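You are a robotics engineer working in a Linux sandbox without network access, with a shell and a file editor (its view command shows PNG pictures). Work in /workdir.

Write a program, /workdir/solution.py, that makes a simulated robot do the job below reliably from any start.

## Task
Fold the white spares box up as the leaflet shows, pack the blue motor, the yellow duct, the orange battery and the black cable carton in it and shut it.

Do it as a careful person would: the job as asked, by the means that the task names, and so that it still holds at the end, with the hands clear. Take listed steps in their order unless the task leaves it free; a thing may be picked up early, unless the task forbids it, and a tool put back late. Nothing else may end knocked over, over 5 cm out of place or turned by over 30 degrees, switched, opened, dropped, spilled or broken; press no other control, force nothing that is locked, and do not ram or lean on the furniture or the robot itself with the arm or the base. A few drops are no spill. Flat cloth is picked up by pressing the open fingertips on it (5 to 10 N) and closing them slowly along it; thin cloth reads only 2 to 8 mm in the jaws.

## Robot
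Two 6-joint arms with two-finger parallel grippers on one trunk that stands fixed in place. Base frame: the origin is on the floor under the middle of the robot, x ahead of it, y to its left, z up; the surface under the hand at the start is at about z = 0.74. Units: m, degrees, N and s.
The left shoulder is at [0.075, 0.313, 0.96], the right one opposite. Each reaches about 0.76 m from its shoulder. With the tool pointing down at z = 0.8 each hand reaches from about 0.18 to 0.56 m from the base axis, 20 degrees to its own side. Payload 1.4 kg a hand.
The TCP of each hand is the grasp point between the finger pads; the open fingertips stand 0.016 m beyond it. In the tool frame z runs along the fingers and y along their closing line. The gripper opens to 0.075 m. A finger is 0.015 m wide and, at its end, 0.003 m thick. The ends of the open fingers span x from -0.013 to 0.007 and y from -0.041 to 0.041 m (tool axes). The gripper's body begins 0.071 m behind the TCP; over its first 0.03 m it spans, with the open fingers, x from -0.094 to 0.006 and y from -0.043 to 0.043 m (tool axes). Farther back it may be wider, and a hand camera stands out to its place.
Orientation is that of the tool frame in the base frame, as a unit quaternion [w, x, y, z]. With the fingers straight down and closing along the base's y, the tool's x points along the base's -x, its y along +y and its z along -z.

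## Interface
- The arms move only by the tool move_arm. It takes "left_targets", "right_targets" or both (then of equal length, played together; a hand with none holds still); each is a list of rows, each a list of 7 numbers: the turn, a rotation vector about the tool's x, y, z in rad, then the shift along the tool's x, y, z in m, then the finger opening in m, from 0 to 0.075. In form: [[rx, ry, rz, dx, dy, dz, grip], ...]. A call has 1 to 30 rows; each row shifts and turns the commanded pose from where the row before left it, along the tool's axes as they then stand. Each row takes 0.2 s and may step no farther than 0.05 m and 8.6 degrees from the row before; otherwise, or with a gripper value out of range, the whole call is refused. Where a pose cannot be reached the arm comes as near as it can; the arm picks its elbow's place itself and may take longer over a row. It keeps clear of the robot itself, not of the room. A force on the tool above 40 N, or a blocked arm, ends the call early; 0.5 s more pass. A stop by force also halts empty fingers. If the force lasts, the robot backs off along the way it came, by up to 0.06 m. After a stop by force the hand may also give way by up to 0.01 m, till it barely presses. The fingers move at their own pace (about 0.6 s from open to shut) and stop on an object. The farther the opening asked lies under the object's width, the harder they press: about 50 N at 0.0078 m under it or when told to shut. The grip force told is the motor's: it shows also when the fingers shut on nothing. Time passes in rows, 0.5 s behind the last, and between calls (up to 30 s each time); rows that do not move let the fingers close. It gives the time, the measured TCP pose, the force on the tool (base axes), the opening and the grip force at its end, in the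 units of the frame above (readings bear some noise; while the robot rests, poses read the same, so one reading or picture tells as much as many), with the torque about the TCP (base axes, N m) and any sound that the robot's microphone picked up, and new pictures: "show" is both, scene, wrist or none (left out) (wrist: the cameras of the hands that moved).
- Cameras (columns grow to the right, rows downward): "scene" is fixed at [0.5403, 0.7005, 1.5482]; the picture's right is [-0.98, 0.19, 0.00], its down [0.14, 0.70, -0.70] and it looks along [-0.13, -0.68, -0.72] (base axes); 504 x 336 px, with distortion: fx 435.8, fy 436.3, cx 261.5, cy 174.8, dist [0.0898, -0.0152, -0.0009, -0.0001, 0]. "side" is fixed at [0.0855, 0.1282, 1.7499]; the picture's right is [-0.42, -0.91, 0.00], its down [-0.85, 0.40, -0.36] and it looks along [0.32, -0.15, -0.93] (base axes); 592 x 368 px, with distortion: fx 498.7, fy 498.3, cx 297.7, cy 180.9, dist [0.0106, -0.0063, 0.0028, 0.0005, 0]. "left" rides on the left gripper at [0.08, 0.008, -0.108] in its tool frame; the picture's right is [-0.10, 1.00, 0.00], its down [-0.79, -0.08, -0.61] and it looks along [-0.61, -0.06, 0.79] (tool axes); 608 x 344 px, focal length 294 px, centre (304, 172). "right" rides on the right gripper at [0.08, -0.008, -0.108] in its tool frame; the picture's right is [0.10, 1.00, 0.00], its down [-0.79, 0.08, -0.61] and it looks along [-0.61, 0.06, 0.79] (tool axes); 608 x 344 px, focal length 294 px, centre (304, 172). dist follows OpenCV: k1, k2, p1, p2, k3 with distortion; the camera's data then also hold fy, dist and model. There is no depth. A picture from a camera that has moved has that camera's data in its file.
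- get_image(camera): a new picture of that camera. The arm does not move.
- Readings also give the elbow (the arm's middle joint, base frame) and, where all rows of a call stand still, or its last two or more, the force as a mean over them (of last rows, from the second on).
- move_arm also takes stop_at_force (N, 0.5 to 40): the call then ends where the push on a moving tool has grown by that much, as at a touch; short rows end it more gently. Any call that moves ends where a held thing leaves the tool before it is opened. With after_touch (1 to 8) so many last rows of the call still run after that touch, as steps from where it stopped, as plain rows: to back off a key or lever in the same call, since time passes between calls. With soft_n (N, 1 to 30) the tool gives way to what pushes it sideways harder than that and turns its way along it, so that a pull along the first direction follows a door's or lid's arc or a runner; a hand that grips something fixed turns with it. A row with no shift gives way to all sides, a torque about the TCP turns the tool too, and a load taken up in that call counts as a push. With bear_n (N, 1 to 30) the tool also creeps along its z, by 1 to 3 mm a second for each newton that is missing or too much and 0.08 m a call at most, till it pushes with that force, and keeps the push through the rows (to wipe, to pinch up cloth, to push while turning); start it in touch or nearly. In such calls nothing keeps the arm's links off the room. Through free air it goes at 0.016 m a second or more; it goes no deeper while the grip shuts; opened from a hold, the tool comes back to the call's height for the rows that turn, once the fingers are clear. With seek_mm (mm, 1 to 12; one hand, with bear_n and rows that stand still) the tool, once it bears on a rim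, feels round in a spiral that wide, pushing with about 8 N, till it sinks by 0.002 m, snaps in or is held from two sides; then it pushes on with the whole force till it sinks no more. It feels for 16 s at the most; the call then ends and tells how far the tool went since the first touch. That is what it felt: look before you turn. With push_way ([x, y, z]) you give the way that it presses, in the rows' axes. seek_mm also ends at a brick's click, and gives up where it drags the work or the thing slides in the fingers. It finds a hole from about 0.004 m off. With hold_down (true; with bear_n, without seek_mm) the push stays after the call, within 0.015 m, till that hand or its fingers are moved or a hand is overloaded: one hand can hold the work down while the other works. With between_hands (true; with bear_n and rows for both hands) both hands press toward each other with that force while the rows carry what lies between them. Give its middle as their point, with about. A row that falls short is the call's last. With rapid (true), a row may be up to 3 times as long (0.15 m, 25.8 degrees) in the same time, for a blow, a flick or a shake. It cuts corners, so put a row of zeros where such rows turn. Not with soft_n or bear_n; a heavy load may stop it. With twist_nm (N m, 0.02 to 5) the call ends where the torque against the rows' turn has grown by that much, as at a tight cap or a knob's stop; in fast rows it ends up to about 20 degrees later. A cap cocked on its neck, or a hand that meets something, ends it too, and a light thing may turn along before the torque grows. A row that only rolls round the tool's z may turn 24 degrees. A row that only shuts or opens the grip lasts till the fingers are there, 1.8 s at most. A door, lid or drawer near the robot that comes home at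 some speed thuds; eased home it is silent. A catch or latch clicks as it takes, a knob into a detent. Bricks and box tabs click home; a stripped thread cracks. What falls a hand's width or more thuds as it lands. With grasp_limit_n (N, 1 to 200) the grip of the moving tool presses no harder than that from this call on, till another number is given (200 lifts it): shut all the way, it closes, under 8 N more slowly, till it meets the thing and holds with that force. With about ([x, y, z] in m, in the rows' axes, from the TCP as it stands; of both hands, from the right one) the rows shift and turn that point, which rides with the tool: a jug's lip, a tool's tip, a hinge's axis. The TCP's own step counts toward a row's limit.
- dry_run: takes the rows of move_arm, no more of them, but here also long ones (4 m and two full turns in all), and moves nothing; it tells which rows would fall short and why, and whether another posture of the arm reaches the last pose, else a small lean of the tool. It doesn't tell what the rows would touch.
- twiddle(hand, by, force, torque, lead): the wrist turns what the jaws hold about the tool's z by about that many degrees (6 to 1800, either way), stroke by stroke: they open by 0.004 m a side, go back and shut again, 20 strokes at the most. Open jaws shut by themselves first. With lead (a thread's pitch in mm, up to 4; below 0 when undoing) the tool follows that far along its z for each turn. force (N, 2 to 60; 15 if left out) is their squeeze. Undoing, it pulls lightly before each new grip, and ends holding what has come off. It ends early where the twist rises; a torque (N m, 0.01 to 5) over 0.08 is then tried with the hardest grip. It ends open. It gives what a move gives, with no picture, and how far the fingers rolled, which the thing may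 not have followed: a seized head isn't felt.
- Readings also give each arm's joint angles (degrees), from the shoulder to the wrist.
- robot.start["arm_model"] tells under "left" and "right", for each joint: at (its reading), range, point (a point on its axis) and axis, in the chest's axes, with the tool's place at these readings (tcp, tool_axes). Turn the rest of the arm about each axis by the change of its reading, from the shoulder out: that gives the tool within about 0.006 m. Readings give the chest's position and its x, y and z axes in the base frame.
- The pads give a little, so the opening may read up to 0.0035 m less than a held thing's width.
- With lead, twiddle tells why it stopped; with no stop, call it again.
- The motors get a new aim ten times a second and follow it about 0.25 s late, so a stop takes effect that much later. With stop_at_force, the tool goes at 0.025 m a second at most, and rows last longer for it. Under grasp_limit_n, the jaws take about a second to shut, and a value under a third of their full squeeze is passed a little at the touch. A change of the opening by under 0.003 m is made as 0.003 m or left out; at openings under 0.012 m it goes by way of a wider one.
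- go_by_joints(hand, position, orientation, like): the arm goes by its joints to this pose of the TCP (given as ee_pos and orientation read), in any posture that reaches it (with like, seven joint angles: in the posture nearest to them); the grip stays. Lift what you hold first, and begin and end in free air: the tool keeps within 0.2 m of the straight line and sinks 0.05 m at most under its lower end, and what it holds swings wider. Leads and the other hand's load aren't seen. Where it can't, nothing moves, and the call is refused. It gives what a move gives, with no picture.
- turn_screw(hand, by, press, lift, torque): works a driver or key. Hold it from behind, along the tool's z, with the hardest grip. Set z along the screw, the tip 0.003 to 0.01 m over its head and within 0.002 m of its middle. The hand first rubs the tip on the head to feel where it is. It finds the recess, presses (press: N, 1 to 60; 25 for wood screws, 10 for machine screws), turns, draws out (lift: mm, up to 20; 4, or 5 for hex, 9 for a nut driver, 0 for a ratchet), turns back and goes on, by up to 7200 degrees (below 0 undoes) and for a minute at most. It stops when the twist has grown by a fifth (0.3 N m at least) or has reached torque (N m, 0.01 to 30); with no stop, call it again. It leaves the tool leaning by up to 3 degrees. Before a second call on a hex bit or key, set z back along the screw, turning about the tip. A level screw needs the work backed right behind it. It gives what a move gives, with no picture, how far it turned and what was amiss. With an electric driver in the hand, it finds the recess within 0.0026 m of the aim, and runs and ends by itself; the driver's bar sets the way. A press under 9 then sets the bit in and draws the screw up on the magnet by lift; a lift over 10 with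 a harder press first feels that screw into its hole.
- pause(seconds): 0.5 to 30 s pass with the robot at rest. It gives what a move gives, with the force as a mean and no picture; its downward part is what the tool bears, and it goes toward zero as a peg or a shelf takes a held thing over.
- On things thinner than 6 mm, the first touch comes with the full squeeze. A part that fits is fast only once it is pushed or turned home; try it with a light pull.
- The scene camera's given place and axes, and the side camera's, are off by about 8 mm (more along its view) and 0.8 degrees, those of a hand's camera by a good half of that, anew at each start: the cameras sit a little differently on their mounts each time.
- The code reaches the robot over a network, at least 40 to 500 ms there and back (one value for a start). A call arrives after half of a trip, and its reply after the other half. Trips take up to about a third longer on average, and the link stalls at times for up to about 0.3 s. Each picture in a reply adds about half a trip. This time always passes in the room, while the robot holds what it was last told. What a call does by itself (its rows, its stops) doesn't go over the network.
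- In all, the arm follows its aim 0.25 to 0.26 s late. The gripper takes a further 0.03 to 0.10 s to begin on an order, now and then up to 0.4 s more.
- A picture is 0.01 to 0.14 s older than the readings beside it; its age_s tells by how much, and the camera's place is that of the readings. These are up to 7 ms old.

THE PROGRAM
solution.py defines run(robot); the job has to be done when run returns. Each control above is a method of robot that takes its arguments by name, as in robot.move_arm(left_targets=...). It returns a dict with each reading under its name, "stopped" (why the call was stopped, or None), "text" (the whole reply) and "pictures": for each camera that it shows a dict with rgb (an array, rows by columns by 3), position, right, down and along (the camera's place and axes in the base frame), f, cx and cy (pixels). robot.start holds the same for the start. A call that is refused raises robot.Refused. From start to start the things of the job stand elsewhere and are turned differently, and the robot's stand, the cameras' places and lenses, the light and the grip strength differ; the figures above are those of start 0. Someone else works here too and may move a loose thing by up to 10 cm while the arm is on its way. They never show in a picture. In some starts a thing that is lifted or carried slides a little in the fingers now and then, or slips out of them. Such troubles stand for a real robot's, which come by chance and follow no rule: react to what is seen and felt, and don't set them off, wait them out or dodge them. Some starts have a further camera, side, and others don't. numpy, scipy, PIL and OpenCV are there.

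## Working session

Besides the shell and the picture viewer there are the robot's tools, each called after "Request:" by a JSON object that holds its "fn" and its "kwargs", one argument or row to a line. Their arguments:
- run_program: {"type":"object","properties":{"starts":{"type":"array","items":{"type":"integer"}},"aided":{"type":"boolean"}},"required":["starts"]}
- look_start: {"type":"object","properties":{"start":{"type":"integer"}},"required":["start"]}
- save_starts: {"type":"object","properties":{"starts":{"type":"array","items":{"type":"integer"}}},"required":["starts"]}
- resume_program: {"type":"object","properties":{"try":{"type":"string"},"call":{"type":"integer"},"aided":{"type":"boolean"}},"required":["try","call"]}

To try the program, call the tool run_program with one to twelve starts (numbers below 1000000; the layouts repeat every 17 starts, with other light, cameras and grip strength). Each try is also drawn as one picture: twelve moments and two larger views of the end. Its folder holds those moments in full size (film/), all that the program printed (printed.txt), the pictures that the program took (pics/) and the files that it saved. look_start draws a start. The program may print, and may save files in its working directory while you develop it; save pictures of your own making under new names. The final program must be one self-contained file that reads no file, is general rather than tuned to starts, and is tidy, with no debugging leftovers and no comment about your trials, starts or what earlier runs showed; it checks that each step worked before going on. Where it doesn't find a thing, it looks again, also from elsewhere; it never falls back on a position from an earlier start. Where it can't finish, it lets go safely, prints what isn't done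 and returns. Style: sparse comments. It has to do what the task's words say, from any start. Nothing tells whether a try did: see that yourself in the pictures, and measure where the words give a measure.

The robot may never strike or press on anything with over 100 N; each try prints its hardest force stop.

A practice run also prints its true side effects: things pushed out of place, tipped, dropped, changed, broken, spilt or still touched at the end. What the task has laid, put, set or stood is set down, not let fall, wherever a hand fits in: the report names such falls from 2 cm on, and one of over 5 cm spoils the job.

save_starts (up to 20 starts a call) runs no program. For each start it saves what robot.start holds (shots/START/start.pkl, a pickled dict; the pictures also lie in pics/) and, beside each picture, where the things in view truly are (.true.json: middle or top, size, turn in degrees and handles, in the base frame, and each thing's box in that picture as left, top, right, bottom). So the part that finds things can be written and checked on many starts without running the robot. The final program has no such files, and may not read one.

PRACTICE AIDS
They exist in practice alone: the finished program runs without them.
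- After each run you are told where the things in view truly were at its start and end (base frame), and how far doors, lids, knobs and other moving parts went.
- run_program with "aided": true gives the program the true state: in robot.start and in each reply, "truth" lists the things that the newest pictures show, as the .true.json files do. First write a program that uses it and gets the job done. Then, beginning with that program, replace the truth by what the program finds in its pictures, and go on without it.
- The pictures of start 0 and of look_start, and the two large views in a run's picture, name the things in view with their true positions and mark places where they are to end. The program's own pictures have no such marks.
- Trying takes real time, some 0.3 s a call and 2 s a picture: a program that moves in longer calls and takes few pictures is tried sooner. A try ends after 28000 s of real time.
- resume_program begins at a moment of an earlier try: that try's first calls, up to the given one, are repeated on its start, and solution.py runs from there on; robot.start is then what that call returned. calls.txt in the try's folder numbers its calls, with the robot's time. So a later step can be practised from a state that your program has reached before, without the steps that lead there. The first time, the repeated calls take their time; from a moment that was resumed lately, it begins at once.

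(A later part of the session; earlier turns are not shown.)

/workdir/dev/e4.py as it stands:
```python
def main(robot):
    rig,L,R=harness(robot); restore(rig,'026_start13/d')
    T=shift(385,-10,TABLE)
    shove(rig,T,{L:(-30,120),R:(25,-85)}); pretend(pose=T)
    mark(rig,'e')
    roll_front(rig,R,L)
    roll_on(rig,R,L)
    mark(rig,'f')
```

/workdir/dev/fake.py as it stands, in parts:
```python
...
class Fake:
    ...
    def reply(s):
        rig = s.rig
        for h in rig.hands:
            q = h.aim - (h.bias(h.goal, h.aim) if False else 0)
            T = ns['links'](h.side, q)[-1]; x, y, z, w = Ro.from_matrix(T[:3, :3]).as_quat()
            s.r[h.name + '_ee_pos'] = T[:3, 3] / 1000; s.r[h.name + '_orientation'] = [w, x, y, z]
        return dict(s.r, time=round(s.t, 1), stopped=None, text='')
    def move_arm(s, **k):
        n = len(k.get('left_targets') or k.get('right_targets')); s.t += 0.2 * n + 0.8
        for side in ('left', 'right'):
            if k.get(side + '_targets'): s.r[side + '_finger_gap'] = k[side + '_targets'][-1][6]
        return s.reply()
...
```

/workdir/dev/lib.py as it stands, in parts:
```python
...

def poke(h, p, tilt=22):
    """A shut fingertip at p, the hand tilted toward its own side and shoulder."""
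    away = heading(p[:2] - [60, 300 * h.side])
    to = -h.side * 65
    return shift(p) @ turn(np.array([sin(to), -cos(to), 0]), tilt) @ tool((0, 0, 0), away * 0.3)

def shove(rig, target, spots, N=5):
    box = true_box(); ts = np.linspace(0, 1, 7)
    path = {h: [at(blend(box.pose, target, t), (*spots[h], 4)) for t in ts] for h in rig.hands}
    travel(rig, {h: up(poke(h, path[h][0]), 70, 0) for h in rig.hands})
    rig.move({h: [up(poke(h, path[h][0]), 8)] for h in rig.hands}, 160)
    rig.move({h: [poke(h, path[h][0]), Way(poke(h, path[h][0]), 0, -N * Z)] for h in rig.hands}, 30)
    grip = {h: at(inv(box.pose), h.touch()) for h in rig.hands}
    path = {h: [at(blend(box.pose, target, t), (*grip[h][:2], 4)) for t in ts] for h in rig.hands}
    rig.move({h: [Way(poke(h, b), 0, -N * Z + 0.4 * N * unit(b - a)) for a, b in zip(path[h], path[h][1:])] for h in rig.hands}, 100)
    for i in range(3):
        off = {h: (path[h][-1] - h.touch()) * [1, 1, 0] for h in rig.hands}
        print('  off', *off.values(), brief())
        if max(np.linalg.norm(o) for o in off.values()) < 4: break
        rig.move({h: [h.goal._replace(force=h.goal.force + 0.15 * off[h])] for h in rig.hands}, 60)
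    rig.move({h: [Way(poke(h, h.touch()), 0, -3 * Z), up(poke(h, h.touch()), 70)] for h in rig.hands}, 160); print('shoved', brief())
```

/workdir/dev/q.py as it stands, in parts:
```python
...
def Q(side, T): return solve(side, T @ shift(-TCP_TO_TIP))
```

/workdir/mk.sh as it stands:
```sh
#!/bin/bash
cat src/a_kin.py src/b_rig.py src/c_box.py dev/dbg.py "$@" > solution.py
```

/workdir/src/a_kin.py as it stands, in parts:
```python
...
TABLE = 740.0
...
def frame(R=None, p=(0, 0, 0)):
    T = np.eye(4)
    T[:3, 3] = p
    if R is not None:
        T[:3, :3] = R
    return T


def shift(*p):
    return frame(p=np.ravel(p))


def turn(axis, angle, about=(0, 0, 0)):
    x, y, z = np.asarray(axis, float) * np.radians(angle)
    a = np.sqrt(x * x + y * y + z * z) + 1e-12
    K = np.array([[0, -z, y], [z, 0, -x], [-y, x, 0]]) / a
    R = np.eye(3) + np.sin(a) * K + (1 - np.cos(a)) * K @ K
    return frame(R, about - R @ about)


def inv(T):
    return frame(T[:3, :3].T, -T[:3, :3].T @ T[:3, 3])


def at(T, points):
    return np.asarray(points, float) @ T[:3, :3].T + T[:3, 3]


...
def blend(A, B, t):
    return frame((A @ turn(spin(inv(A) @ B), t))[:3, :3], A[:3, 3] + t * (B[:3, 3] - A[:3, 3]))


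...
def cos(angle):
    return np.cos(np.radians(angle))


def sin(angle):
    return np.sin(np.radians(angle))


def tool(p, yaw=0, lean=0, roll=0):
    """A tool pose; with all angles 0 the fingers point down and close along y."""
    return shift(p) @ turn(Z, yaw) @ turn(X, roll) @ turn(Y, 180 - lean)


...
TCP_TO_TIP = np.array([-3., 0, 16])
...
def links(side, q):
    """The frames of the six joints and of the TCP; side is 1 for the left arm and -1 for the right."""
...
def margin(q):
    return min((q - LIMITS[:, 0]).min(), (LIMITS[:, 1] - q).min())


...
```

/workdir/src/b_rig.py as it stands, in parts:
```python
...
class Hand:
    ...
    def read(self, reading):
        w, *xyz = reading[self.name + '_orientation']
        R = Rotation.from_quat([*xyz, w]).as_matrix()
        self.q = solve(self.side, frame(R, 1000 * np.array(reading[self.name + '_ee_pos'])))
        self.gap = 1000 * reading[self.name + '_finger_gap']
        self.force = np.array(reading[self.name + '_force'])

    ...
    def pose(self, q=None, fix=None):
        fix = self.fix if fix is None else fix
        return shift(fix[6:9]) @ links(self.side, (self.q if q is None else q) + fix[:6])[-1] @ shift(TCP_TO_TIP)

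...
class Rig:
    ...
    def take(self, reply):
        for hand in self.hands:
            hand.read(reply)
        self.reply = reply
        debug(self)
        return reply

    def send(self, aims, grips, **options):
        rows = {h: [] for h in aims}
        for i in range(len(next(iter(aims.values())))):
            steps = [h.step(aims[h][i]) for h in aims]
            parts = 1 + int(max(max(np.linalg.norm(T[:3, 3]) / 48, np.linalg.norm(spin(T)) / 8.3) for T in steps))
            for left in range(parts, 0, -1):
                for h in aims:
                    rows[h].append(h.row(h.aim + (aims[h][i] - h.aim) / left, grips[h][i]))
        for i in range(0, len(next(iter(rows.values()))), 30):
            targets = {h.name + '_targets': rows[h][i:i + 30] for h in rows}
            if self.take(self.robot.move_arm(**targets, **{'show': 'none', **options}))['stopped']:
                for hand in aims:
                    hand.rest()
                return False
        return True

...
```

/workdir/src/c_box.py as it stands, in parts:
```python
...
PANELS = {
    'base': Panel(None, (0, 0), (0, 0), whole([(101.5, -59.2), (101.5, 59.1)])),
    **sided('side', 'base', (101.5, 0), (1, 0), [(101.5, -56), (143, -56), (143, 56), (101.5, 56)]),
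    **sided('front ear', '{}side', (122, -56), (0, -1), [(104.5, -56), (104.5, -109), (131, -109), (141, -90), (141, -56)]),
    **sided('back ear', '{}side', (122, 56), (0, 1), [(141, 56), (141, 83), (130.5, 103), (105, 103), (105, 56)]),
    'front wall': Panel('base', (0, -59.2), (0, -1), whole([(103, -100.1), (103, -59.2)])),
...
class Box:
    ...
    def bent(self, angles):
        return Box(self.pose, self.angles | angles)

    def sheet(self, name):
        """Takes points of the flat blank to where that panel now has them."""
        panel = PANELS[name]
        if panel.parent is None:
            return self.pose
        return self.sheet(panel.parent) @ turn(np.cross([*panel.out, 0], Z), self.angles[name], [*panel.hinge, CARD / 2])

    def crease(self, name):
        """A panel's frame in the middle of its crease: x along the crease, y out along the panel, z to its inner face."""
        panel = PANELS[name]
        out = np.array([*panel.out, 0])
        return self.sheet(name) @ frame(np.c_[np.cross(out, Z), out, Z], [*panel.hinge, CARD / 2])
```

View /workdir/runs/028_start13/film.png

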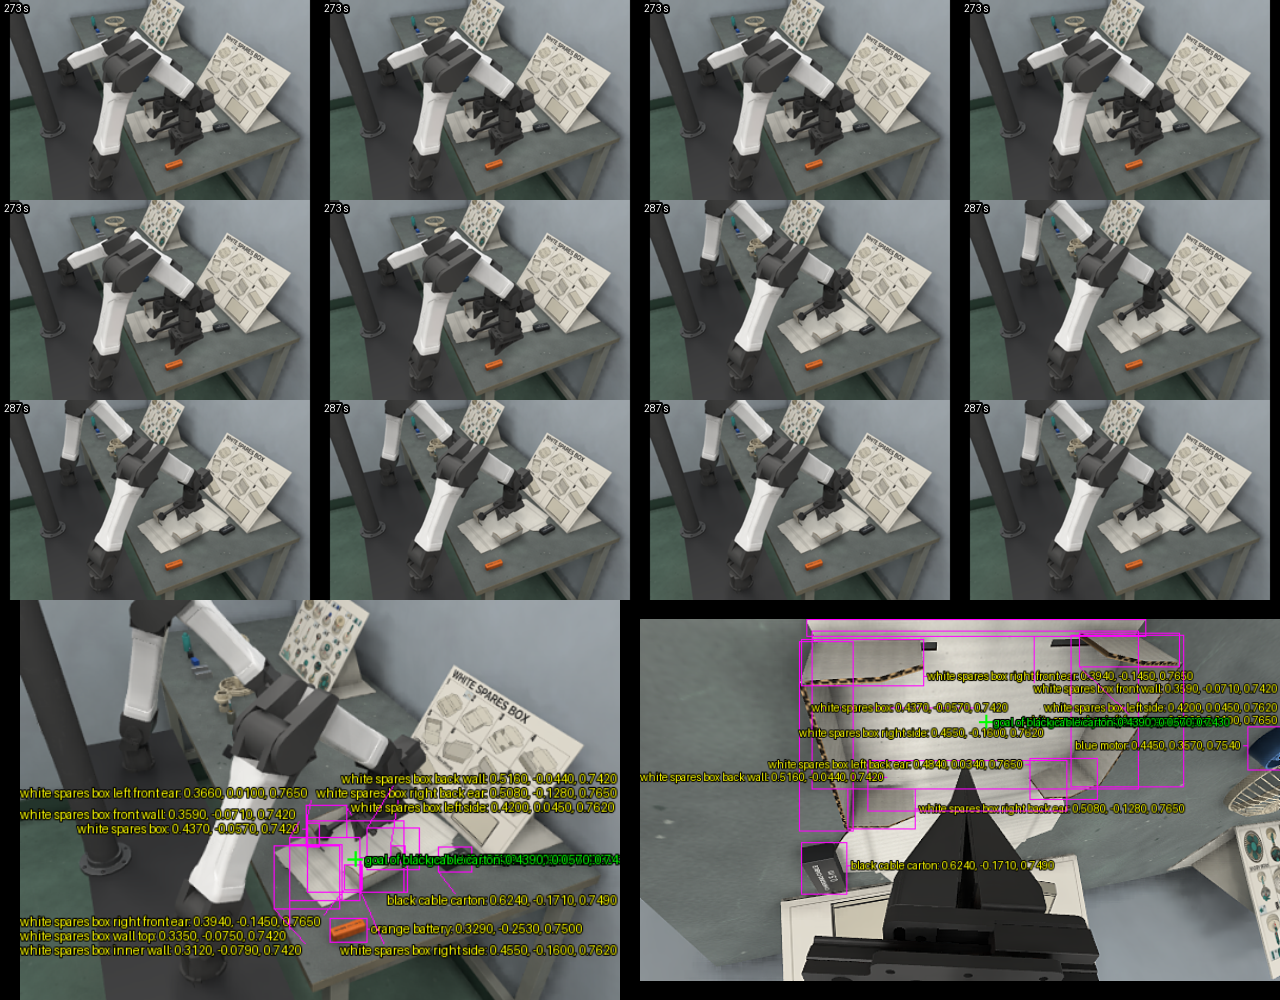

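```bash
cd /workdir && cat runs/028_start13/printed.txt | head -30; tail -12 runs/028_start13/calls.txt | cut -c1-200; ls runs/028_start13 runs/028_start13/film; cat dev/fake.py; cat dev/q.py
```

```text
  off [-20.1  -2.6  -0. ] [16.1 -3.8  0. ] [440 -54 742 y-81 t0] LS=82.5 RS=87.2
  off [-10.8  -2.1  -0. ] [-22.2   2.3  -0. ] [442 -55 741 y-81 t0] LS=82.5 RS=85.9
  off [-0.3 -1.9 -0. ] [-22.2  -0.2  -0. ] [442 -55 741 y-81 t0] LS=82.4 RS=86.1
shoved [437 -57 742 y-80 t0] LS=82.4 RS=81.5
MARK e time 286.7 call 156
Traceback (most recent call last):
  File "solution.py", line 353, in run
    main(robot)
    ~~~~^^^^^^^
  File "solution.py", line 605, in main
    roll_front(rig,R,L)
    ~~~~~~~~~~^^^^^^^^^
  File "solution.py", line 525, in roll_front
    travel(rig, {h: up(finger(C, s, 95, 0, 10, 30), 70), holder: up(T, 70, 0)})
    ~~~~~~^^^^^^^^^^^^^^^^^^^^^^^^^^^^^^^^^^^^^^^^^^^^^^^^^^^^^^^^^^^^^^^^^^^^^
  File "solution.py", line 393, in travel
    if margin(q1) < 0.2: raise Trouble(f'{h.name} cannot reach {end.pose[:3,3]} {q1}')
                         ^^^^^^^^^^^^^^^^^^^^^^^^^^^^^^^^^^^^^^^^^^^^^^^^^^^^^^^^^^^^^
<run_path>.Trouble: left cannot reach [451.8 -54.4 813. ] [ 36.8  84.3  13.5 109.7  65.5 -50.3]
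145 267.2 s move_arm
146 268.7 s move_arm
147 273.2 s move_arm
148 274.9 s move_arm
149 276.8 s move_arm
150 277.9 s move_arm
151 279.3 s move_arm
152 282.4 s move_arm
153 283.3 s move_arm
154 284.2 s move_arm
155 285.1 s move_arm
156 286.7 s move_arm
runs/028_start13:
calls.txt
e.pkl
film
film.png
log.pkl
printed.txt
solution.py

runs/028_start13/film:
00_273s.png
01_273s.png
02_273s.png
03_273s.png
04_273s.png
05_273s.png
06_287s.png
07_287s.png
08_287s.png
09_287s.png
10_287s.png
11_287s.png
"""Kinematic stand-in: catches reach errors and exceptions. usage: fake.py [start]"""
import sys, pickle, os, io, contextlib, numpy as np
from scipy.spatial.transform import Rotation as Ro
os.makedirs('/tmp/fake', exist_ok=True); os.chdir('/tmp/fake')
ns = {}; exec(open('/workdir/solution.py').read(), ns)
class Fake:
    class Refused(Exception): pass
    def __init__(s, n):
        s.start = pickle.load(open(f'/workdir/shots/{n}/start.pkl', 'rb')); s.t = 0; s.r = dict(s.start); s.r['truth'] = None; s.start = dict(s.r)
    def reply(s):
        rig = s.rig
        for h in rig.hands:
            q = h.aim - (h.bias(h.goal, h.aim) if False else 0)
            T = ns['links'](h.side, q)[-1]; x, y, z, w = Ro.from_matrix(T[:3, :3]).as_quat()
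            s.r[h.name + '_ee_pos'] = T[:3, 3] / 1000; s.r[h.name + '_orientation'] = [w, x, y, z]
        return dict(s.r, time=round(s.t, 1), stopped=None, text='')
    def move_arm(s, **k):
        n = len(k.get('left_targets') or k.get('right_targets')); s.t += 0.2 * n + 0.8
        for side in ('left', 'right'):
            if k.get(side + '_targets'): s.r[side + '_finger_gap'] = k[side + '_targets'][-1][6]
        return s.reply()
    def pause(s, seconds): s.t += seconds + 0.3; return s.reply()
f = Fake(int(sys.argv[1]) if len(sys.argv) > 1 else 13)
init = ns['Rig'].__init__
def hook(self, robot): init(self, robot); f.rig = self
ns['Rig'].__init__ = hook
ns['Hand'].bias = lambda s, w, q: 0
ns['STICK'][:] = 1e-3
ns['FAKE'] = True
out = io.StringIO()
try:
    with contextlib.redirect_stdout(out): ns['run'](f)
    print('fake ok, time', round(f.t))
except Exception:
    import traceback; print(out.getvalue()[-600:]); print(traceback.format_exc()[-900:])
exec(open('/workdir/src/a_kin.py').read()); exec(open('/workdir/src/b_rig.py').read()); exec(open('/workdir/src/c_box.py').read())
np.set_printoptions(precision=0, suppress=True, linewidth=200)
def Q(side, T): return solve(side, T @ shift(-TCP_TO_TIP))
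```

```bash
cd /workdir && cat > dev/clear.py <<'EOF'
SECT = np.array([(16, -9, 6, 3), (0, -24, 6, 6.5), (-30, -52, 6, 20), (-45, -80, 6, 29), (-60, -80, 6, 29)], float)
_H = {}
def hull(gap):
    gap = round(gap)
    if gap in _H: return _H[gap]
    P = []
    for z in np.arange(16, -61, -3.):
        x0, x1, t = (np.interp(-z, -SECT[:, 0], SECT[:, k]) for k in (1, 2, 3))
        for x in np.linspace(x0, x1, int((x1 - x0) / 4) + 2):
            for s in (1, -1):
                ys = np.linspace(0, t, int(t / 4) + 2) if x in (x0, x1) else (0, t)
                P += [(x, s * (gap / 2 + y), z) for y in ys]
    for z in (-60, -74, -88):
        P += [(x, y, z) for x in np.linspace(-94, 6, 18) for y in np.linspace(-48, 48, 17) if z == -60 or abs(y) == 48 or x in (-94, 6)]
    for z in np.arange(-90, -200, -10):
        P += [(-44 + 30 * cos(a), 30 * sin(a), z) for a in range(0, 360, 20)]
    P += [(83 + a, b, -115 + c) for a in (-14, 0, 14) for b in (-20, 0, 20) for c in (-14, 0, 14)] + [(x, 0, -105) for x in range(6, 80, 8)]
    _H[gap] = np.array(P, float) - TCP_TO_TIP
    return _H[gap]
def panel_dist(box, name, pts):
    p = at(inv(box.sheet(name)), pts); o = np.array(PANELS[name].outline, float)
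    o = cv2.convexHull(o.astype(np.float32))[:, 0].astype(float)
    e = np.roll(o, -1, 0) - o; n = np.c_[e[:, 1], -e[:, 0]] / np.linalg.norm(e, axis=1)[:, None]
    d = (p[:, :2] @ n.T - (o * n).sum(1)).max(1); dz = np.abs(p[:, 2] - 1.5) - 1.5
    return np.where((d < 0) & (dz < 0), np.maximum(d, dz), np.hypot(np.maximum(d, 0), np.maximum(dz, 0)))
def clear(box, pose, gap, within=8, skip=()):
    pts = at(pose, hull(gap)); out = {}
    for name in PANELS:
        if name in skip: continue
        d = panel_dist(box, name, pts); k = d.argmin()
        if d[k] < within: out[name] = (round(d[k], 1), int(-hull(gap)[k, 2]))
    if pts[:, 2].min() < TABLE + 1: out['table'] = (round(pts[:, 2].min() - TABLE, 1), int(-hull(gap)[pts[:, 2].argmin(), 2]))
    return out
def apart(A, ga, B, gb):
    from scipy.spatial import cKDTree
    return round(cKDTree(at(A, hull(ga))).query(at(B, hull(gb))[::3])[0].min())
EOF
cat >> dev/q.py <<'EOF'
exec(open('/workdir/dev/clear.py').read())
class H:
    def __init__(s, side): s.side = side; s.name = 'left' if side > 0 else 'right'
    def joints(s, T): return Q(s.side, T)
L, R = H(1), H(-1)
exec(open('/workdir/dev/lib.py').read())
EOF
cat > /tmp/t.py <<'EOF'
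exec(open('/workdir/dev/q.py').read())
A=shift(393,-1,740)@turn(Z,-95); B=shift(385,-10,740)
ang={n:83 for n in PANELS if 'side' in n or 'ear' in n}
for spots in ({L:(-30,120),R:(25,-85)},{L:(-70,125),R:(60,-125)},{L:(-60,105),R:(40,-120)}):
  print(spots.values())
  for t in (0,.33,.66,1):
    b=Box(blend(A,B,t),ang); P={h:poke(h,at(b.pose,(*spots[h],3.5))) for h in (L,R)}
    print(t,[(round(margin(h.joints(P[h]))),clear(b,P[h],0,20,('lid','base','back wall','front wall','inner wall','wall top'))) for h in P],apart(P[L],0,P[R],0))
EOF
python /tmp/t.py
```

```text
dict_values([(-30, 120), (25, -85)])
0 [(41, {'table': (np.float64(0.7), 0)}), (52, {'right front ear': (np.float64(5.7), 39), 'table': (np.float64(0.5), 0)})] 52
0.33 [(59, {'table': (np.float64(0.7), 0)}), (49, {'right front ear': (np.float64(0.0), 33), 'table': (np.float64(0.6), 0)})] 119
0.66 [(69, {'table': (np.float64(0.7), 0)}), (55, {'right front ear': (np.float64(8.7), 30), 'table': (np.float64(0.6), 0)})] 152
1 [(51, {'table': (np.float64(0.7), 0)}), (67, {'right front ear': (np.float64(16.1), 30), 'table': (np.float64(0.7), 0)})] 150
dict_values([(-70, 125), (60, -125)])
0 [(45, {'left wing': (np.float64(19.1), 18), 'table': (np.float64(0.7), 0)}), (38, {'right front ear': (np.float64(16.6), 51), 'table': (np.float64(0.5), 0)})] 137
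0.33 [(62, {'left wing': (np.float64(15.7), 12), 'table': (np.float64(0.7), 0)}), (38, {'table': (np.float64(0.6), 0)})] 198
0.66 [(59, {'left wing': (np.float64(15.5), 9), 'table': (np.float64(0.7), 0)}), (52, {'table': (np.float64(0.7), 0)})] 228
1 [(40, {'left wing': (np.float64(17.2), 3), 'table': (np.float64(0.6), 0)}), (66, {'table': (np.float64(0.8), 0)})] 204
dict_values([(-60, 105), (40, -120)])
0 [(53, {'table': (np.float64(0.7), 0)}), (43, {'right front ear': (np.float64(15.9), 48), 'table': (np.float64(0.5), 0)})] 99
0.33 [(64, {'table': (np.float64(0.7), 0)}), (40, {'table': (np.float64(0.6), 0)})] 160
0.66 [(60, {'table': (np.float64(0.7), 0)}), (50, {'table': (np.float64(0.7), 0)})] 190
1 [(45, {'table': (np.float64(0.6), 0)}), (68, {'table': (np.float64(0.7), 0)})] 175
```

```bash
cd /workdir && sed -i "s/out\[name\] = (round(d\[k\], 1), /out[name] = (float(round(d[k], 1)), /; s/out\['table'\] = (round(pts\[:, 2\].min() - TABLE, 1)/out['table'] = (float(round(pts[:, 2].min() - TABLE, 1))/" dev/clear.py && cat > /tmp/t.py <<'EOF'
exec(open('/workdir/dev/q.py').read())
B=shift(385,-10,740)
ang={n:83 for n in PANELS if 'side' in n or 'ear' in n}
box=Box(B,ang); s=1; C=box.crease('front wall'); T = box.pose @ tool((0, 15, 3), 0, 0, -35)
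print('holder',Q(1,T),clear(box,T,0,15))
def f(wall, curl, r, slant, gap, across=0, shove=0, back=3, z=-1.5):
    b=box.bent({'front wall': wall, 'wall top': curl / 2, 'inner wall': curl / 2})
    D = b.crease('inner wall')
    R = C[:3, :3] @ turn(X, -slant)[:3, :3] @ np.diag([s, -s, -1])
    tip = np.array([0, s * (gap / 2 + back), 0])
    P=frame(R, at(D, (0, r, z))) @ shift(-tip)
    print((wall,curl),at(inv(B),P[:3,3]),Q(-1,P),clear(b,P,gap,6),apart(P,gap,T,0))
keys = [(0,0,30,35,0),(15, 5, 30, 35, 0, 2.5), (35, 10, 30, 35, 0, 3), (60, 12, 30, 32, 30, 3.3), (80, 14, 30, 30, 40, 3.5), (90, 20, 30, 28, 44, 5), (90, 50, 30, 28, 44, 7),
            (90, 80, 30, 25, 42, 7.5, 1, 1.5), (90, 105, 30, 12, 38, 7, 5, 0), (90, 130, 30, 0, 31, 6, 9, 0), (90, 155, 30, 0, 21, 3, 8, 0), (90, 180, 30, 0, 10, 0, 6, 0), (90, 180, 30, 0, 0, 0, 6, 5)]
for k in keys: f(*k)
EOF
python /tmp/t.py; sed -i 's/{L:(-30,120),R:(25,-85)}/{L:(-60,110),R:(45,-125)}/' dev/e4.py; ./mk.sh dev/lib.py dev/e4.py; python dev/fake.py
```

```text
holder [ 27.  47. 102.  13.  59.  32.] {'base': (-1.3, 0), 'right back ear': (-0.9, 54)}
(0, 0) [   0. -139.   -2.] [  7.  43. 111.  22.  55.   9.] {'inner wall': (-1.0, 6), 'table': (-3.4, 0)} 150
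(15, 5) [   0. -136.   21.] [  8.  39. 110.  25.  55.   9.] {'inner wall': (-1.0, 6)} 148
(35, 10) [   0. -123.   48.] [ 10.  35. 110.  29.  56.  12.] {'inner wall': (-1.2, 3)} 140
(60, 12) [   0. -108.   62.] [ 13.  33. 108.  31.  59.  15.] {'inner wall': (0.0, 0)} 114
(80, 14) [  0. -86.  67.] [ 17.  33. 106.  32.  61.  20.] {'inner wall': (0.0, 0)} 87
(90, 20) [  0. -71.  66.] [ 20.  34. 104.  32.  64.  22.] {'inner wall': (0.0, 0)} 70
(90, 50) [  0. -56.  57.] [ 22.  35. 103.  30.  64.  25.] {'inner wall': (-0.0, 0)} 58
(90, 80) [  0. -46.  45.] [ 25.  38. 101.  30.  67.  27.] {'front wall': (4.3, 0), 'inner wall': (-0.4, 0)} 47
(90, 105) [  0. -43.  36.] [30. 42. 92. 40. 80. 30.] {'front wall': (0.9, 0), 'wall top': (4.0, 12), 'inner wall': (0.0, 0)} 31
(90, 130) [  0. -45.  27.] [34. 48. 83. 49. 90. 34.] {'front wall': (-0.6, 12), 'wall top': (0.9, 15), 'inner wall': (0.0, 0)} 19
(90, 155) [  0. -49.  17.] [33. 48. 84. 47. 90. 33.] {'front wall': (-1.2, 21), 'wall top': (0.4, 27), 'inner wall': (0.0, 0)} 20
(90, 180) [  0. -56.  12.] [33. 48. 86. 46. 90. 33.] {'front wall': (0.2, 27), 'wall top': (1.5, 30), 'inner wall': (-0.0, 0)} 28
(90, 180) [  0. -56.  12.] [33. 48. 86. 46. 90. 33.] {'front wall': (-1.4, 24), 'wall top': (-1.5, 30), 'inner wall': (-1.4, 24)} 28
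fake ok, time 51
```

```bash
cd /workdir && sed -i 's/T = box.pose @ tool((0, 15, 3), 0, 0, -35)/T = box.pose @ tool((-25, 15, 3), 0, 0, -35)/' dev/lib.py && ./mk.sh dev/lib.py dev/e4.py; python dev/fake.py
```

```text
fake ok, time 51
```

Request:
{"fn": "resume_program", "kwargs": {
  "try": "026_start13",
  "call": 148,
  "aided": true
}}

```text
start 13: the program crashed; ended at 284 s after 6 calls; force stops 0; side effects: none; picture: runs/029_start13/film.png
truly, at the start (base frame, m): white spares box middle [0.365, 0.034, 0.741], turned -98.0 degrees; blue motor middle [0.445, 0.357, 0.754], turned -2.0 degrees; white spares box inside top [0.367, 0.034, 0.743], turned -98.0 degrees; yellow duct middle [0.388, 0.245, 0.753], turned -75.0 degrees; orange battery middle [0.396, -0.182, 0.75], turned -99.0 degrees; black cable carton middle [0.605, -0.148, 0.749], turned 174.0 degrees; white spares box right side middle [0.347, -0.087, 0.741], turned to 0.0 degrees (shut 90.0, open 0.0); white spares box right front ear middle [0.267, -0.075, 0.741], turned to -0.0 degrees (shut 90.0, open 0.0); white spares box left front ear middle [0.302, 0.166, 0.741], turned to -0.0 degrees (shut 90.0, open 0.0); white spares box left side middle [0.383, 0.155, 0.741], turned to 0.0 degrees (shut 90.0, open 0.0); white spares box right back ear middle [0.426, -0.098, 0.741], turned to 0.0 degrees (shut 90.0, open 0.0); white spares box front wall middle [0.286, 0.045, 0.741], turned to -0.0 degrees (shut 90.0, open 0.0); white spares box left back ear middle [0.461, 0.143, 0.741], turned to 0.0 degrees (shut 90.0, open 0.0); white spares box wall top middle [0.263, 0.049, 0.741], turned to -0.0 degrees (shut 90.0, open 0.0); white spares box inner wall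 middle [0.239, 0.052, 0.741], turned to -0.0 degrees (shut 90.0, open 0.0); white spares box back wall middle [0.444, 0.022, 0.741], turned to -0.0 degrees (shut 90.0, open 0.0)
truly, at the end (base frame, m): white spares box middle [0.374, -0.008, 0.742], turned -86.0 degrees; blue motor middle [0.445, 0.357, 0.754], turned -2.0 degrees; white spares box inside top [0.376, -0.008, 0.743], turned -86.0 degrees; yellow duct middle [0.319, 0.341, 0.753], turned -75.0 degrees; orange battery middle [0.329, -0.253, 0.75], turned 179.0 degrees; black cable carton middle [0.609, -0.15, 0.749], turned 173.0 degrees; white spares box left front ear middle [0.311, 0.066, 0.765], turned to 84.0 degrees (shut 90.0, open 0.0); white spares box left side middle [0.368, 0.095, 0.762], turned to 83.3 degrees (shut 90.0, open 0.0); white spares box right back ear middle [0.437, -0.086, 0.765], turned to 85.0 degrees (shut 90.0, open 0.0); white spares box right side middle [0.381, -0.112, 0.762], turned to 83.2 degrees (shut 90.0, open 0.0); white spares box left back ear middle [0.431, 0.077, 0.764], turned to 76.2 degrees (shut 90.0, open 0.0); white spares box front wall middle [0.295, -0.013, 0.742], turned to 0.1 degrees (shut 90.0, open 0.0); white spares box wall top middle [0.271, -0.015, 0.742], turned to -0.0 degrees (shut 90.0, open 0.0); white spares box right front ear middle [0.321, -0.09, 0.765], turned to 85.1 degrees (shut 90.0, open 0.0); white spares box inner wall middle [0.248, -0.016, 0.742], turned to -0.0 degrees (shut 90.0, open 0.0); white spares box right lid wing middle [0.538, -0.111, 0.742], turned to 1.2 degrees (shut 90.0, open 0.0)
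truly, parts that move: white spares box right side turns from 90 (shut) to 0 (open) degrees: 0 at the start, 0 to 83.3 on the way, 83.2 at the end; white spares box right front ear turns from 90 (shut) to 0 (open) degrees: -0 at the start, -0 to 85.2 on the way, 85.1 at the end; white spares box left front ear turns from 90 (shut) to 0 (open) degrees: -0 at the start, -0 to 84.1 on the way, 84 at the end; white spares box left side turns from 90 (shut) to 0 (open) degrees: 0 at the start, 0 to 83.3 on the way, 83.3 at the end; white spares box right back ear turns from 90 (shut) to 0 (open) degrees: 0 at the start, 0 to 85.1 on the way, 85 at the end; white spares box front wall turns from 90 (shut) to 0 (open) degrees: -0 at the start, -0 to 0.2 on the way, 0.1 at the end; white spares box left back ear turns from 90 (shut) to 0 (open) degrees: 0 at the start, 0 to 76.3 on the way, 76.2 at the end; white spares box wall top turns from 90 (shut) to 0 (open) degrees: -0 at the start, -0 to -0 on the way, -0 at the end
  ! right hand out of reach, approached as far as the arm can: row 2 (row 2: the arm would meet the robot's body; short by 0.015 m and 0.0 degrees)
  ! right hand out of reach, approached as far as the arm can: row 1 (row 1: the arm would meet the robot's body; short by 0.005 m and 0.0 degrees)
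  off [12.3 -0.3 -0. ] [-14.8  -7.7  -0. ] [373 -5 742 y-87 t0] LS=82.9 RS=83.2
  off [ 3.   1.3 -0. ] [ 1.7 -3.1 -0. ] [373 -6 742 y-87 t0] LS=83.1 RS=83.2
shoved [374 -8 742 y-86 t0] LS=83.3 RS=83.2
MARK e time 284.3 call 154
Traceback (most recent call last):
  File "solution.py", line 353, in run
    main(robot)
    ~~~~^^^^^^^
  File "solution.py", line 605, in main
    roll_front(rig,R,L)
    ~~~~~~~~~~^^^^^^^^^
  File "solution.py", line 525, in roll_front
    travel(rig, {h: up(finger(C, s, 95, 0, 10, 30), 70), holder: up(T, 70, 0)})
    ~~~~~~^^^^^^^^^^^^^^^^^^^^^^^^^^^^^^^^^^^^^^^^^^^^^^^^^^^^^^^^^^^^^^^^^^^^^
  File "solution.py", line 393, in travel
    if margin(q1) < 0.2: raise Trouble(f'{h.name} cannot reach {end.pose[:3,3]} {q1}')
                         ^^^^^^^^^^^^^^^^^^^^^^^^^^^^^^^^^^^^^^^^^^^^^^^^^^^^^^^^^^^^^
<run_path>.Trouble: right cannot reach [234.9 -17.7 814.1] [ 55.8  13.2 127.3  37.1  96.9 141.5]
```

```bash
cd /workdir && cat runs/029_start13/printed.txt | head -5 | cut -c1-300; cat > /tmp/t.py <<'EOF'
exec(open('/workdir/dev/q.py').read())
import pickle
log=pickle.load(open('/workdir/runs/029_start13/log.pkl','rb'))
for e in log:
    for n,s in (('left',1),('right',-1)):
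        q,aim,F,g=e[n]; Ls=links(s,q)
        print(n[0],q,aim-q,'tcp',Ls[-1][:3,3],'aim',links(s,aim)[-1][:3,3],'cam',at(Ls[-1],(83,0,-115)), 'wrist',Ls[4][:3,3])
EOF
python /tmp/t.py
```

```text
  ! right hand out of reach, approached as far as the arm can: row 2 (row 2: the arm would meet the robot's body; short by 0.015 m and 0.0 degrees)
  ! right hand out of reach, approached as far as the arm can: row 1 (row 1: the arm would meet the robot's body; short by 0.005 m and 0.0 degrees)
  off [12.3 -0.3 -0. ] [-14.8  -7.7  -0. ] [373 -5 742 y-87 t0] LS=82.9 RS=83.2
  off [ 3.   1.3 -0. ] [ 1.7 -3.1 -0. ] [373 -6 742 y-87 t0] LS=83.1 RS=83.2
shoved [374 -8 742 y-86 t0] LS=83.3 RS=83.2
l [23. 55. 61. 49. 75. 14.] [-0. -1.  0. -0. -0. -0.] tcp [501.  59. 822.] aim [504.  58. 829.] cam [406. 108. 915.] wrist [523. 107. 986.]
r [ 43.  14. 126.  22.  81.  29.] [-0. -0.  0. -1. -0. -0.] tcp [259. -48. 828.] aim [261. -47. 828.] cam [ 168. -103.  922.] wrist [284. -89. 993.]
l [23. 60. 66. 39. 75. 14.] [-0.  1.  0.  0. -0. -0.] tcp [503.  58. 760.] aim [499.  60. 753.] cam [407. 108. 852.] wrist [523. 107. 924.]
r [ 43.  23. 130.  12.  81.  29.] [-0.  4.  1. -5. -0. -0.] tcp [258. -48. 778.] aim [257. -51. 757.] cam [ 168. -103.  873.] wrist [285. -88. 943.]
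l [23. 60. 66. 38. 75. 14.] [-0.  3.  1.  0.  1. -1.] tcp [503.  58. 758.] aim [486.  70. 725.] cam [407. 108. 850.] wrist [523. 107. 922.]
r [ 43.  23. 130.  12.  81.  29.] [-0.  7.  2. -6.  1. -1.] tcp [257. -48. 778.] aim [250. -63. 739.] cam [ 168. -103.  873.] wrist [284. -88. 943.]
l [ 27.  27. 131.   8.  75.  17.] [1. 2. 1. 1. 2. 0.] tcp [307. 110. 757.] aim [295. 118. 746.] cam [215. 164. 850.] wrist [333. 159. 920.]
r [14. 41. 99. 26. 72. 10.] [-1.  5.  1. -3.  2. -2.] tcp [ 444. -142.  780.] aim [ 438. -156.  745.] cam [ 345. -189.  870.] wrist [ 462. -198.  942.]
l [ 27.  27. 131.   6.  76.  17.] [ 0.  2. -0.  1.  1. -0.] tcp [316. 109. 757.] aim [311. 115. 748.] cam [220. 162. 847.] wrist [335. 157. 921.]
r [14. 41. 99. 30. 72. 10.] [-1.  4.  2. -3.  2. -1.] tcp [ 428. -146.  777.] aim [ 417. -163.  740.] cam [ 336. -192.  874.] wrist [ 457. -199.  938.]
l [ 27.  13. 125.  22.  76.  17.] [ 0.  2. -1.  2.  1.  0.] tcp [325. 104. 842.] aim [320. 106. 835.] cam [225. 160. 926.] wrist [ 336.  157. 1006.]
r [14. 30. 91. 46. 70. 10.] [ 0.  1.  3. -4.  2. -0.] tcp [ 432. -138.  882.] aim [ 429. -144.  856.] cam [ 337. -188.  974.] wrist [ 456. -198. 1041.]
```

View /workdir/start0/pics/000_scene.png

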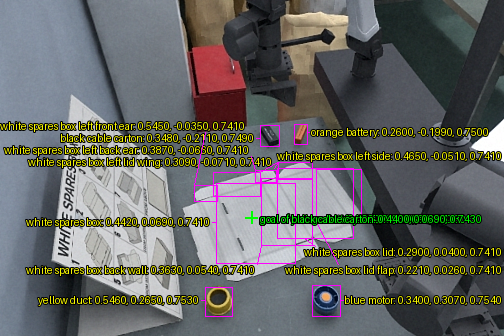

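```bash
cd /workdir && cat > /tmp/t.py <<'EOF'
import pickle,cv2,numpy as np
ims=[]
for n in (13,):
    s=pickle.load(open(f'shots/{n}/start.pkl','rb'))
    for c in ('scene','side'):
        p=s['pictures'][c]; print(c,{k:v for k,v in p.items() if k!='rgb'})
        im=cv2.resize(p['rgb'][:,:,::-1],None,fx=2,fy=2,interpolation=cv2.INTER_CUBIC)
        im=(255*(im/255.)**0.6).astype(np.uint8)
        ims.append(cv2.copyMakeBorder(im,0,800-im.shape[0],0,1300-im.shape[1],0) if im.shape[0]<=800 else im)
        cv2.imwrite(f'v/plate_{c}.png',im)
print([k for k in s])
EOF
python /tmp/t.py
```

```text
scene {'position': array([ 0.0235, -0.8429,  1.5522]), 'right': array([ 0.9115, -0.4114,  0.    ]), 'down': array([-0.2479, -0.5491, -0.7982]), 'along': array([ 0.3284,  0.7275, -0.6025]), 'f': 456.7, 'cx': 261.5, 'cy': 174.8, 'fy': 457.2, 'dist': array([ 0.0898, -0.0152, -0.0009, -0.0001,  0.    ]), 'model': 'radial', 'age_s': 0.094}
side {'position': array([-0.0367,  0.0426,  2.0165]), 'right': array([ 0.0415, -0.9991,  0.    ]), 'down': array([-0.93  , -0.0386, -0.3655]), 'along': array([ 0.3652,  0.0152, -0.9308]), 'f': 498.7, 'cx': 297.7, 'cy': 180.9, 'fy': 498.3, 'dist': array([ 0.0106, -0.0063,  0.0028,  0.0005,  0.    ]), 'model': 'radial', 'age_s': 0.069}
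['stopped', 'text', 'time', 'left_ee_pos', 'left_orientation', 'left_force', 'left_torque', 'left_finger_gap', 'left_finger_force', 'left_joint angles', 'left_elbow', 'right_ee_pos', 'right_orientation', 'right_force', 'right_torque', 'right_finger_gap', 'right_finger_force', 'right_joint angles', 'right_elbow', 'chest position', 'chest axes', 'pictures', 'arm_model']
```

View /workdir/v/plate_scene.png

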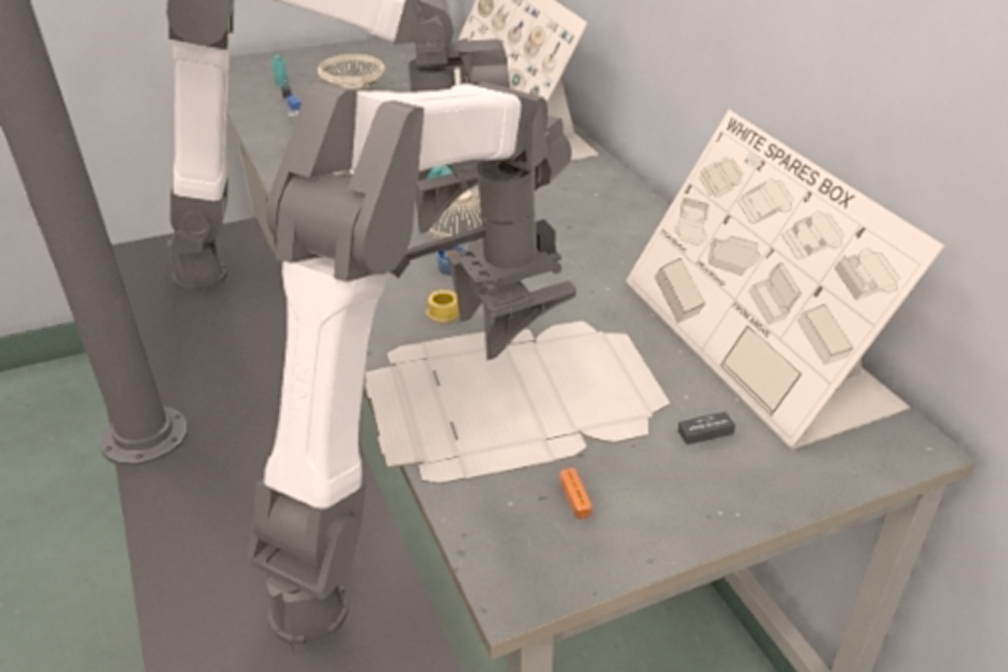

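View /workdir/v/plate_side.png

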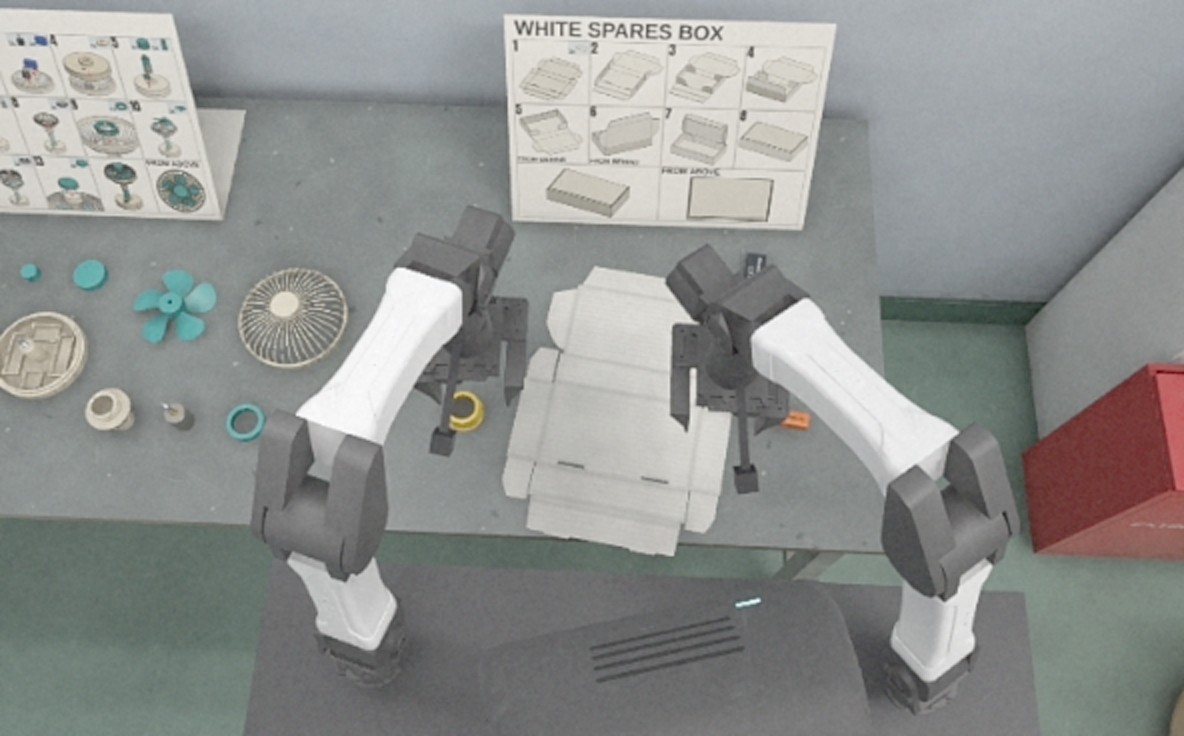

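```bash
cd /workdir && cat > /tmp/t.py <<'EOF'
import pickle,cv2,numpy as np
np.set_printoptions(precision=0,suppress=True)
s=pickle.load(open(f'shots/13/start.pkl','rb'))
def bp(c,uv,z):
    p=s['pictures'][c]; K=np.array([[p['f'],0,p['cx']],[0,p['fy'],p['cy']],[0,0,1]])
    x,y=cv2.undistortPoints(np.array([[uv]],float)/2,K,p['dist'])[0,0]
    d=p['along']+x*p['right']+y*p['down']; o=p['position']*1000
    return o+d*(z-o[2])/d[2]
for z in (850,870,890):
    print(z,'side',bp('side',(272,560),z),bp('side',(1026,593),z),bp('side',(922,682),z),bp('side',(365,655),z),'scene',bp('scene',(262,232),z),bp('scene',(455,668),z),bp('scene',(305,612),z),bp('scene',(197,270),z))
EOF
python /tmp/t.py
```

```text
850 side [158. 427. 850.] [ 157. -444.  850.] [  54. -317.  850.] [ 57. 306. 850.] scene [166. 439. 850.] [ 164. -388.  850.] [  60. -276.  850.] [ 61. 367. 850.]
870 side [155. 421. 870.] [ 154. -435.  870.] [  53. -311.  870.] [ 55. 301. 870.] scene [162. 402. 870.] [ 160. -401.  870.] [  59. -293.  870.] [ 60. 332. 870.]
890 side [151. 414. 890.] [ 151. -427.  890.] [  51. -305.  890.] [ 54. 297. 890.] scene [158. 366. 890.] [ 156. -414.  890.] [  58. -309.  890.] [ 58. 298. 890.]
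```

```bash
cd /workdir
python - <<'EOF'
import re
s=open('/workdir/dev/lib.py').read()
a=s.index('def poke('); b=s.index('def shove(')
s=s[:a]+'''def poke(h, p):
    return tool(p, -58 * h.side, 20)

'''+s[b:]
open('/workdir/dev/lib.py','w').write(s)
s=open('/workdir/src/b_rig.py').read()
s=s.replace("""            if self.take(self.robot.move_arm(**targets, **{'show': 'none', **options}))['stopped']:
""","""            reply = self.take(self.robot.move_arm(**targets, **{'show': 'none', **options}))
            if reply['stopped'] or 'short by' in reply['text']:
""")
open('/workdir/src/b_rig.py','w').write(s)
EOF
cat > /tmp/t.py <<'EOF'
exec(open('/workdir/dev/q.py').read())
A=shift(393,-1,740)@turn(Z,-95); B=shift(385,-10,740)
ang={n:83 for n in PANELS if 'side' in n or 'ear' in n}
for spots in ({L:(-60,110),R:(45,-125)},{L:(-70,115),R:(50,-120)}):
  print(spots.values())
  for t in (0,.33,.66,1):
    b=Box(blend(A,B,t),ang); P={h:poke(h,at(b.pose,(*spots[h],3.5))) for h in (L,R)}
    print(t,[(round(margin(h.joints(P[h]))),clear(b,P[h],0,20,('lid','base','back wall','front wall','inner wall','wall top')),at(P[h],(86,0,-131))) for h in P],apart(P[L],0,P[R],0))
EOF
python /tmp/t.py
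```

```text
dict_values([(-60, 110), (45, -125)])
0 [(54, {'left back ear': (16.5, 51), 'table': (0.4, 0)}, array([441., 156., 837.])), (44, {'table': (0.4, 0)}, array([ 198., -141.,  837.]))] 133
0.33 [(65, {'table': (0.4, 0)}, array([396., 205., 837.])), (39, {'table': (0.4, 0)}, array([ 232., -206.,  837.]))] 130
0.66 [(58, {'table': (0.4, 0)}, array([329., 225., 837.])), (47, {'table': (0.4, 0)}, array([ 292., -243.,  837.]))] 112
1 [(44, {'table': (0.4, 0)}, array([258., 207., 837.])), (66, {'table': (0.4, 0)}, array([ 363., -242.,  837.]))] 131
dict_values([(-70, 115), (50, -120)])
0 [(53, {'left back ear': (19.3, 57), 'left wing': (15.9, 9), 'table': (0.4, 0)}, array([447., 165., 837.])), (44, {'table': (0.4, 0)}, array([ 203., -147.,  837.]))] 142
0.33 [(65, {'left wing': (16.1, 9), 'table': (0.4, 0)}, array([396., 216., 837.])), (40, {'table': (0.4, 0)}, array([ 238., -209.,  837.]))] 135
0.66 [(56, {'left wing': (15.6, 9), 'table': (0.4, 0)}, array([323., 234., 837.])), (49, {'table': (0.4, 0)}, array([ 299., -242.,  837.]))] 118
1 [(41, {'left wing': (17.7, 9), 'table': (0.4, 0)}, array([248., 212., 837.])), (68, {'table': (0.4, 0)}, array([ 368., -237.,  837.]))] 139
```

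```bash
cd /workdir && sed -i 's/{L:(-60,110),R:(45,-125)}/{L:(-70,115),R:(50,-120)}/' dev/e4.py; ./mk.sh dev/lib.py dev/e4.py; python dev/fake.py
```

```text
fake ok, time 53
```

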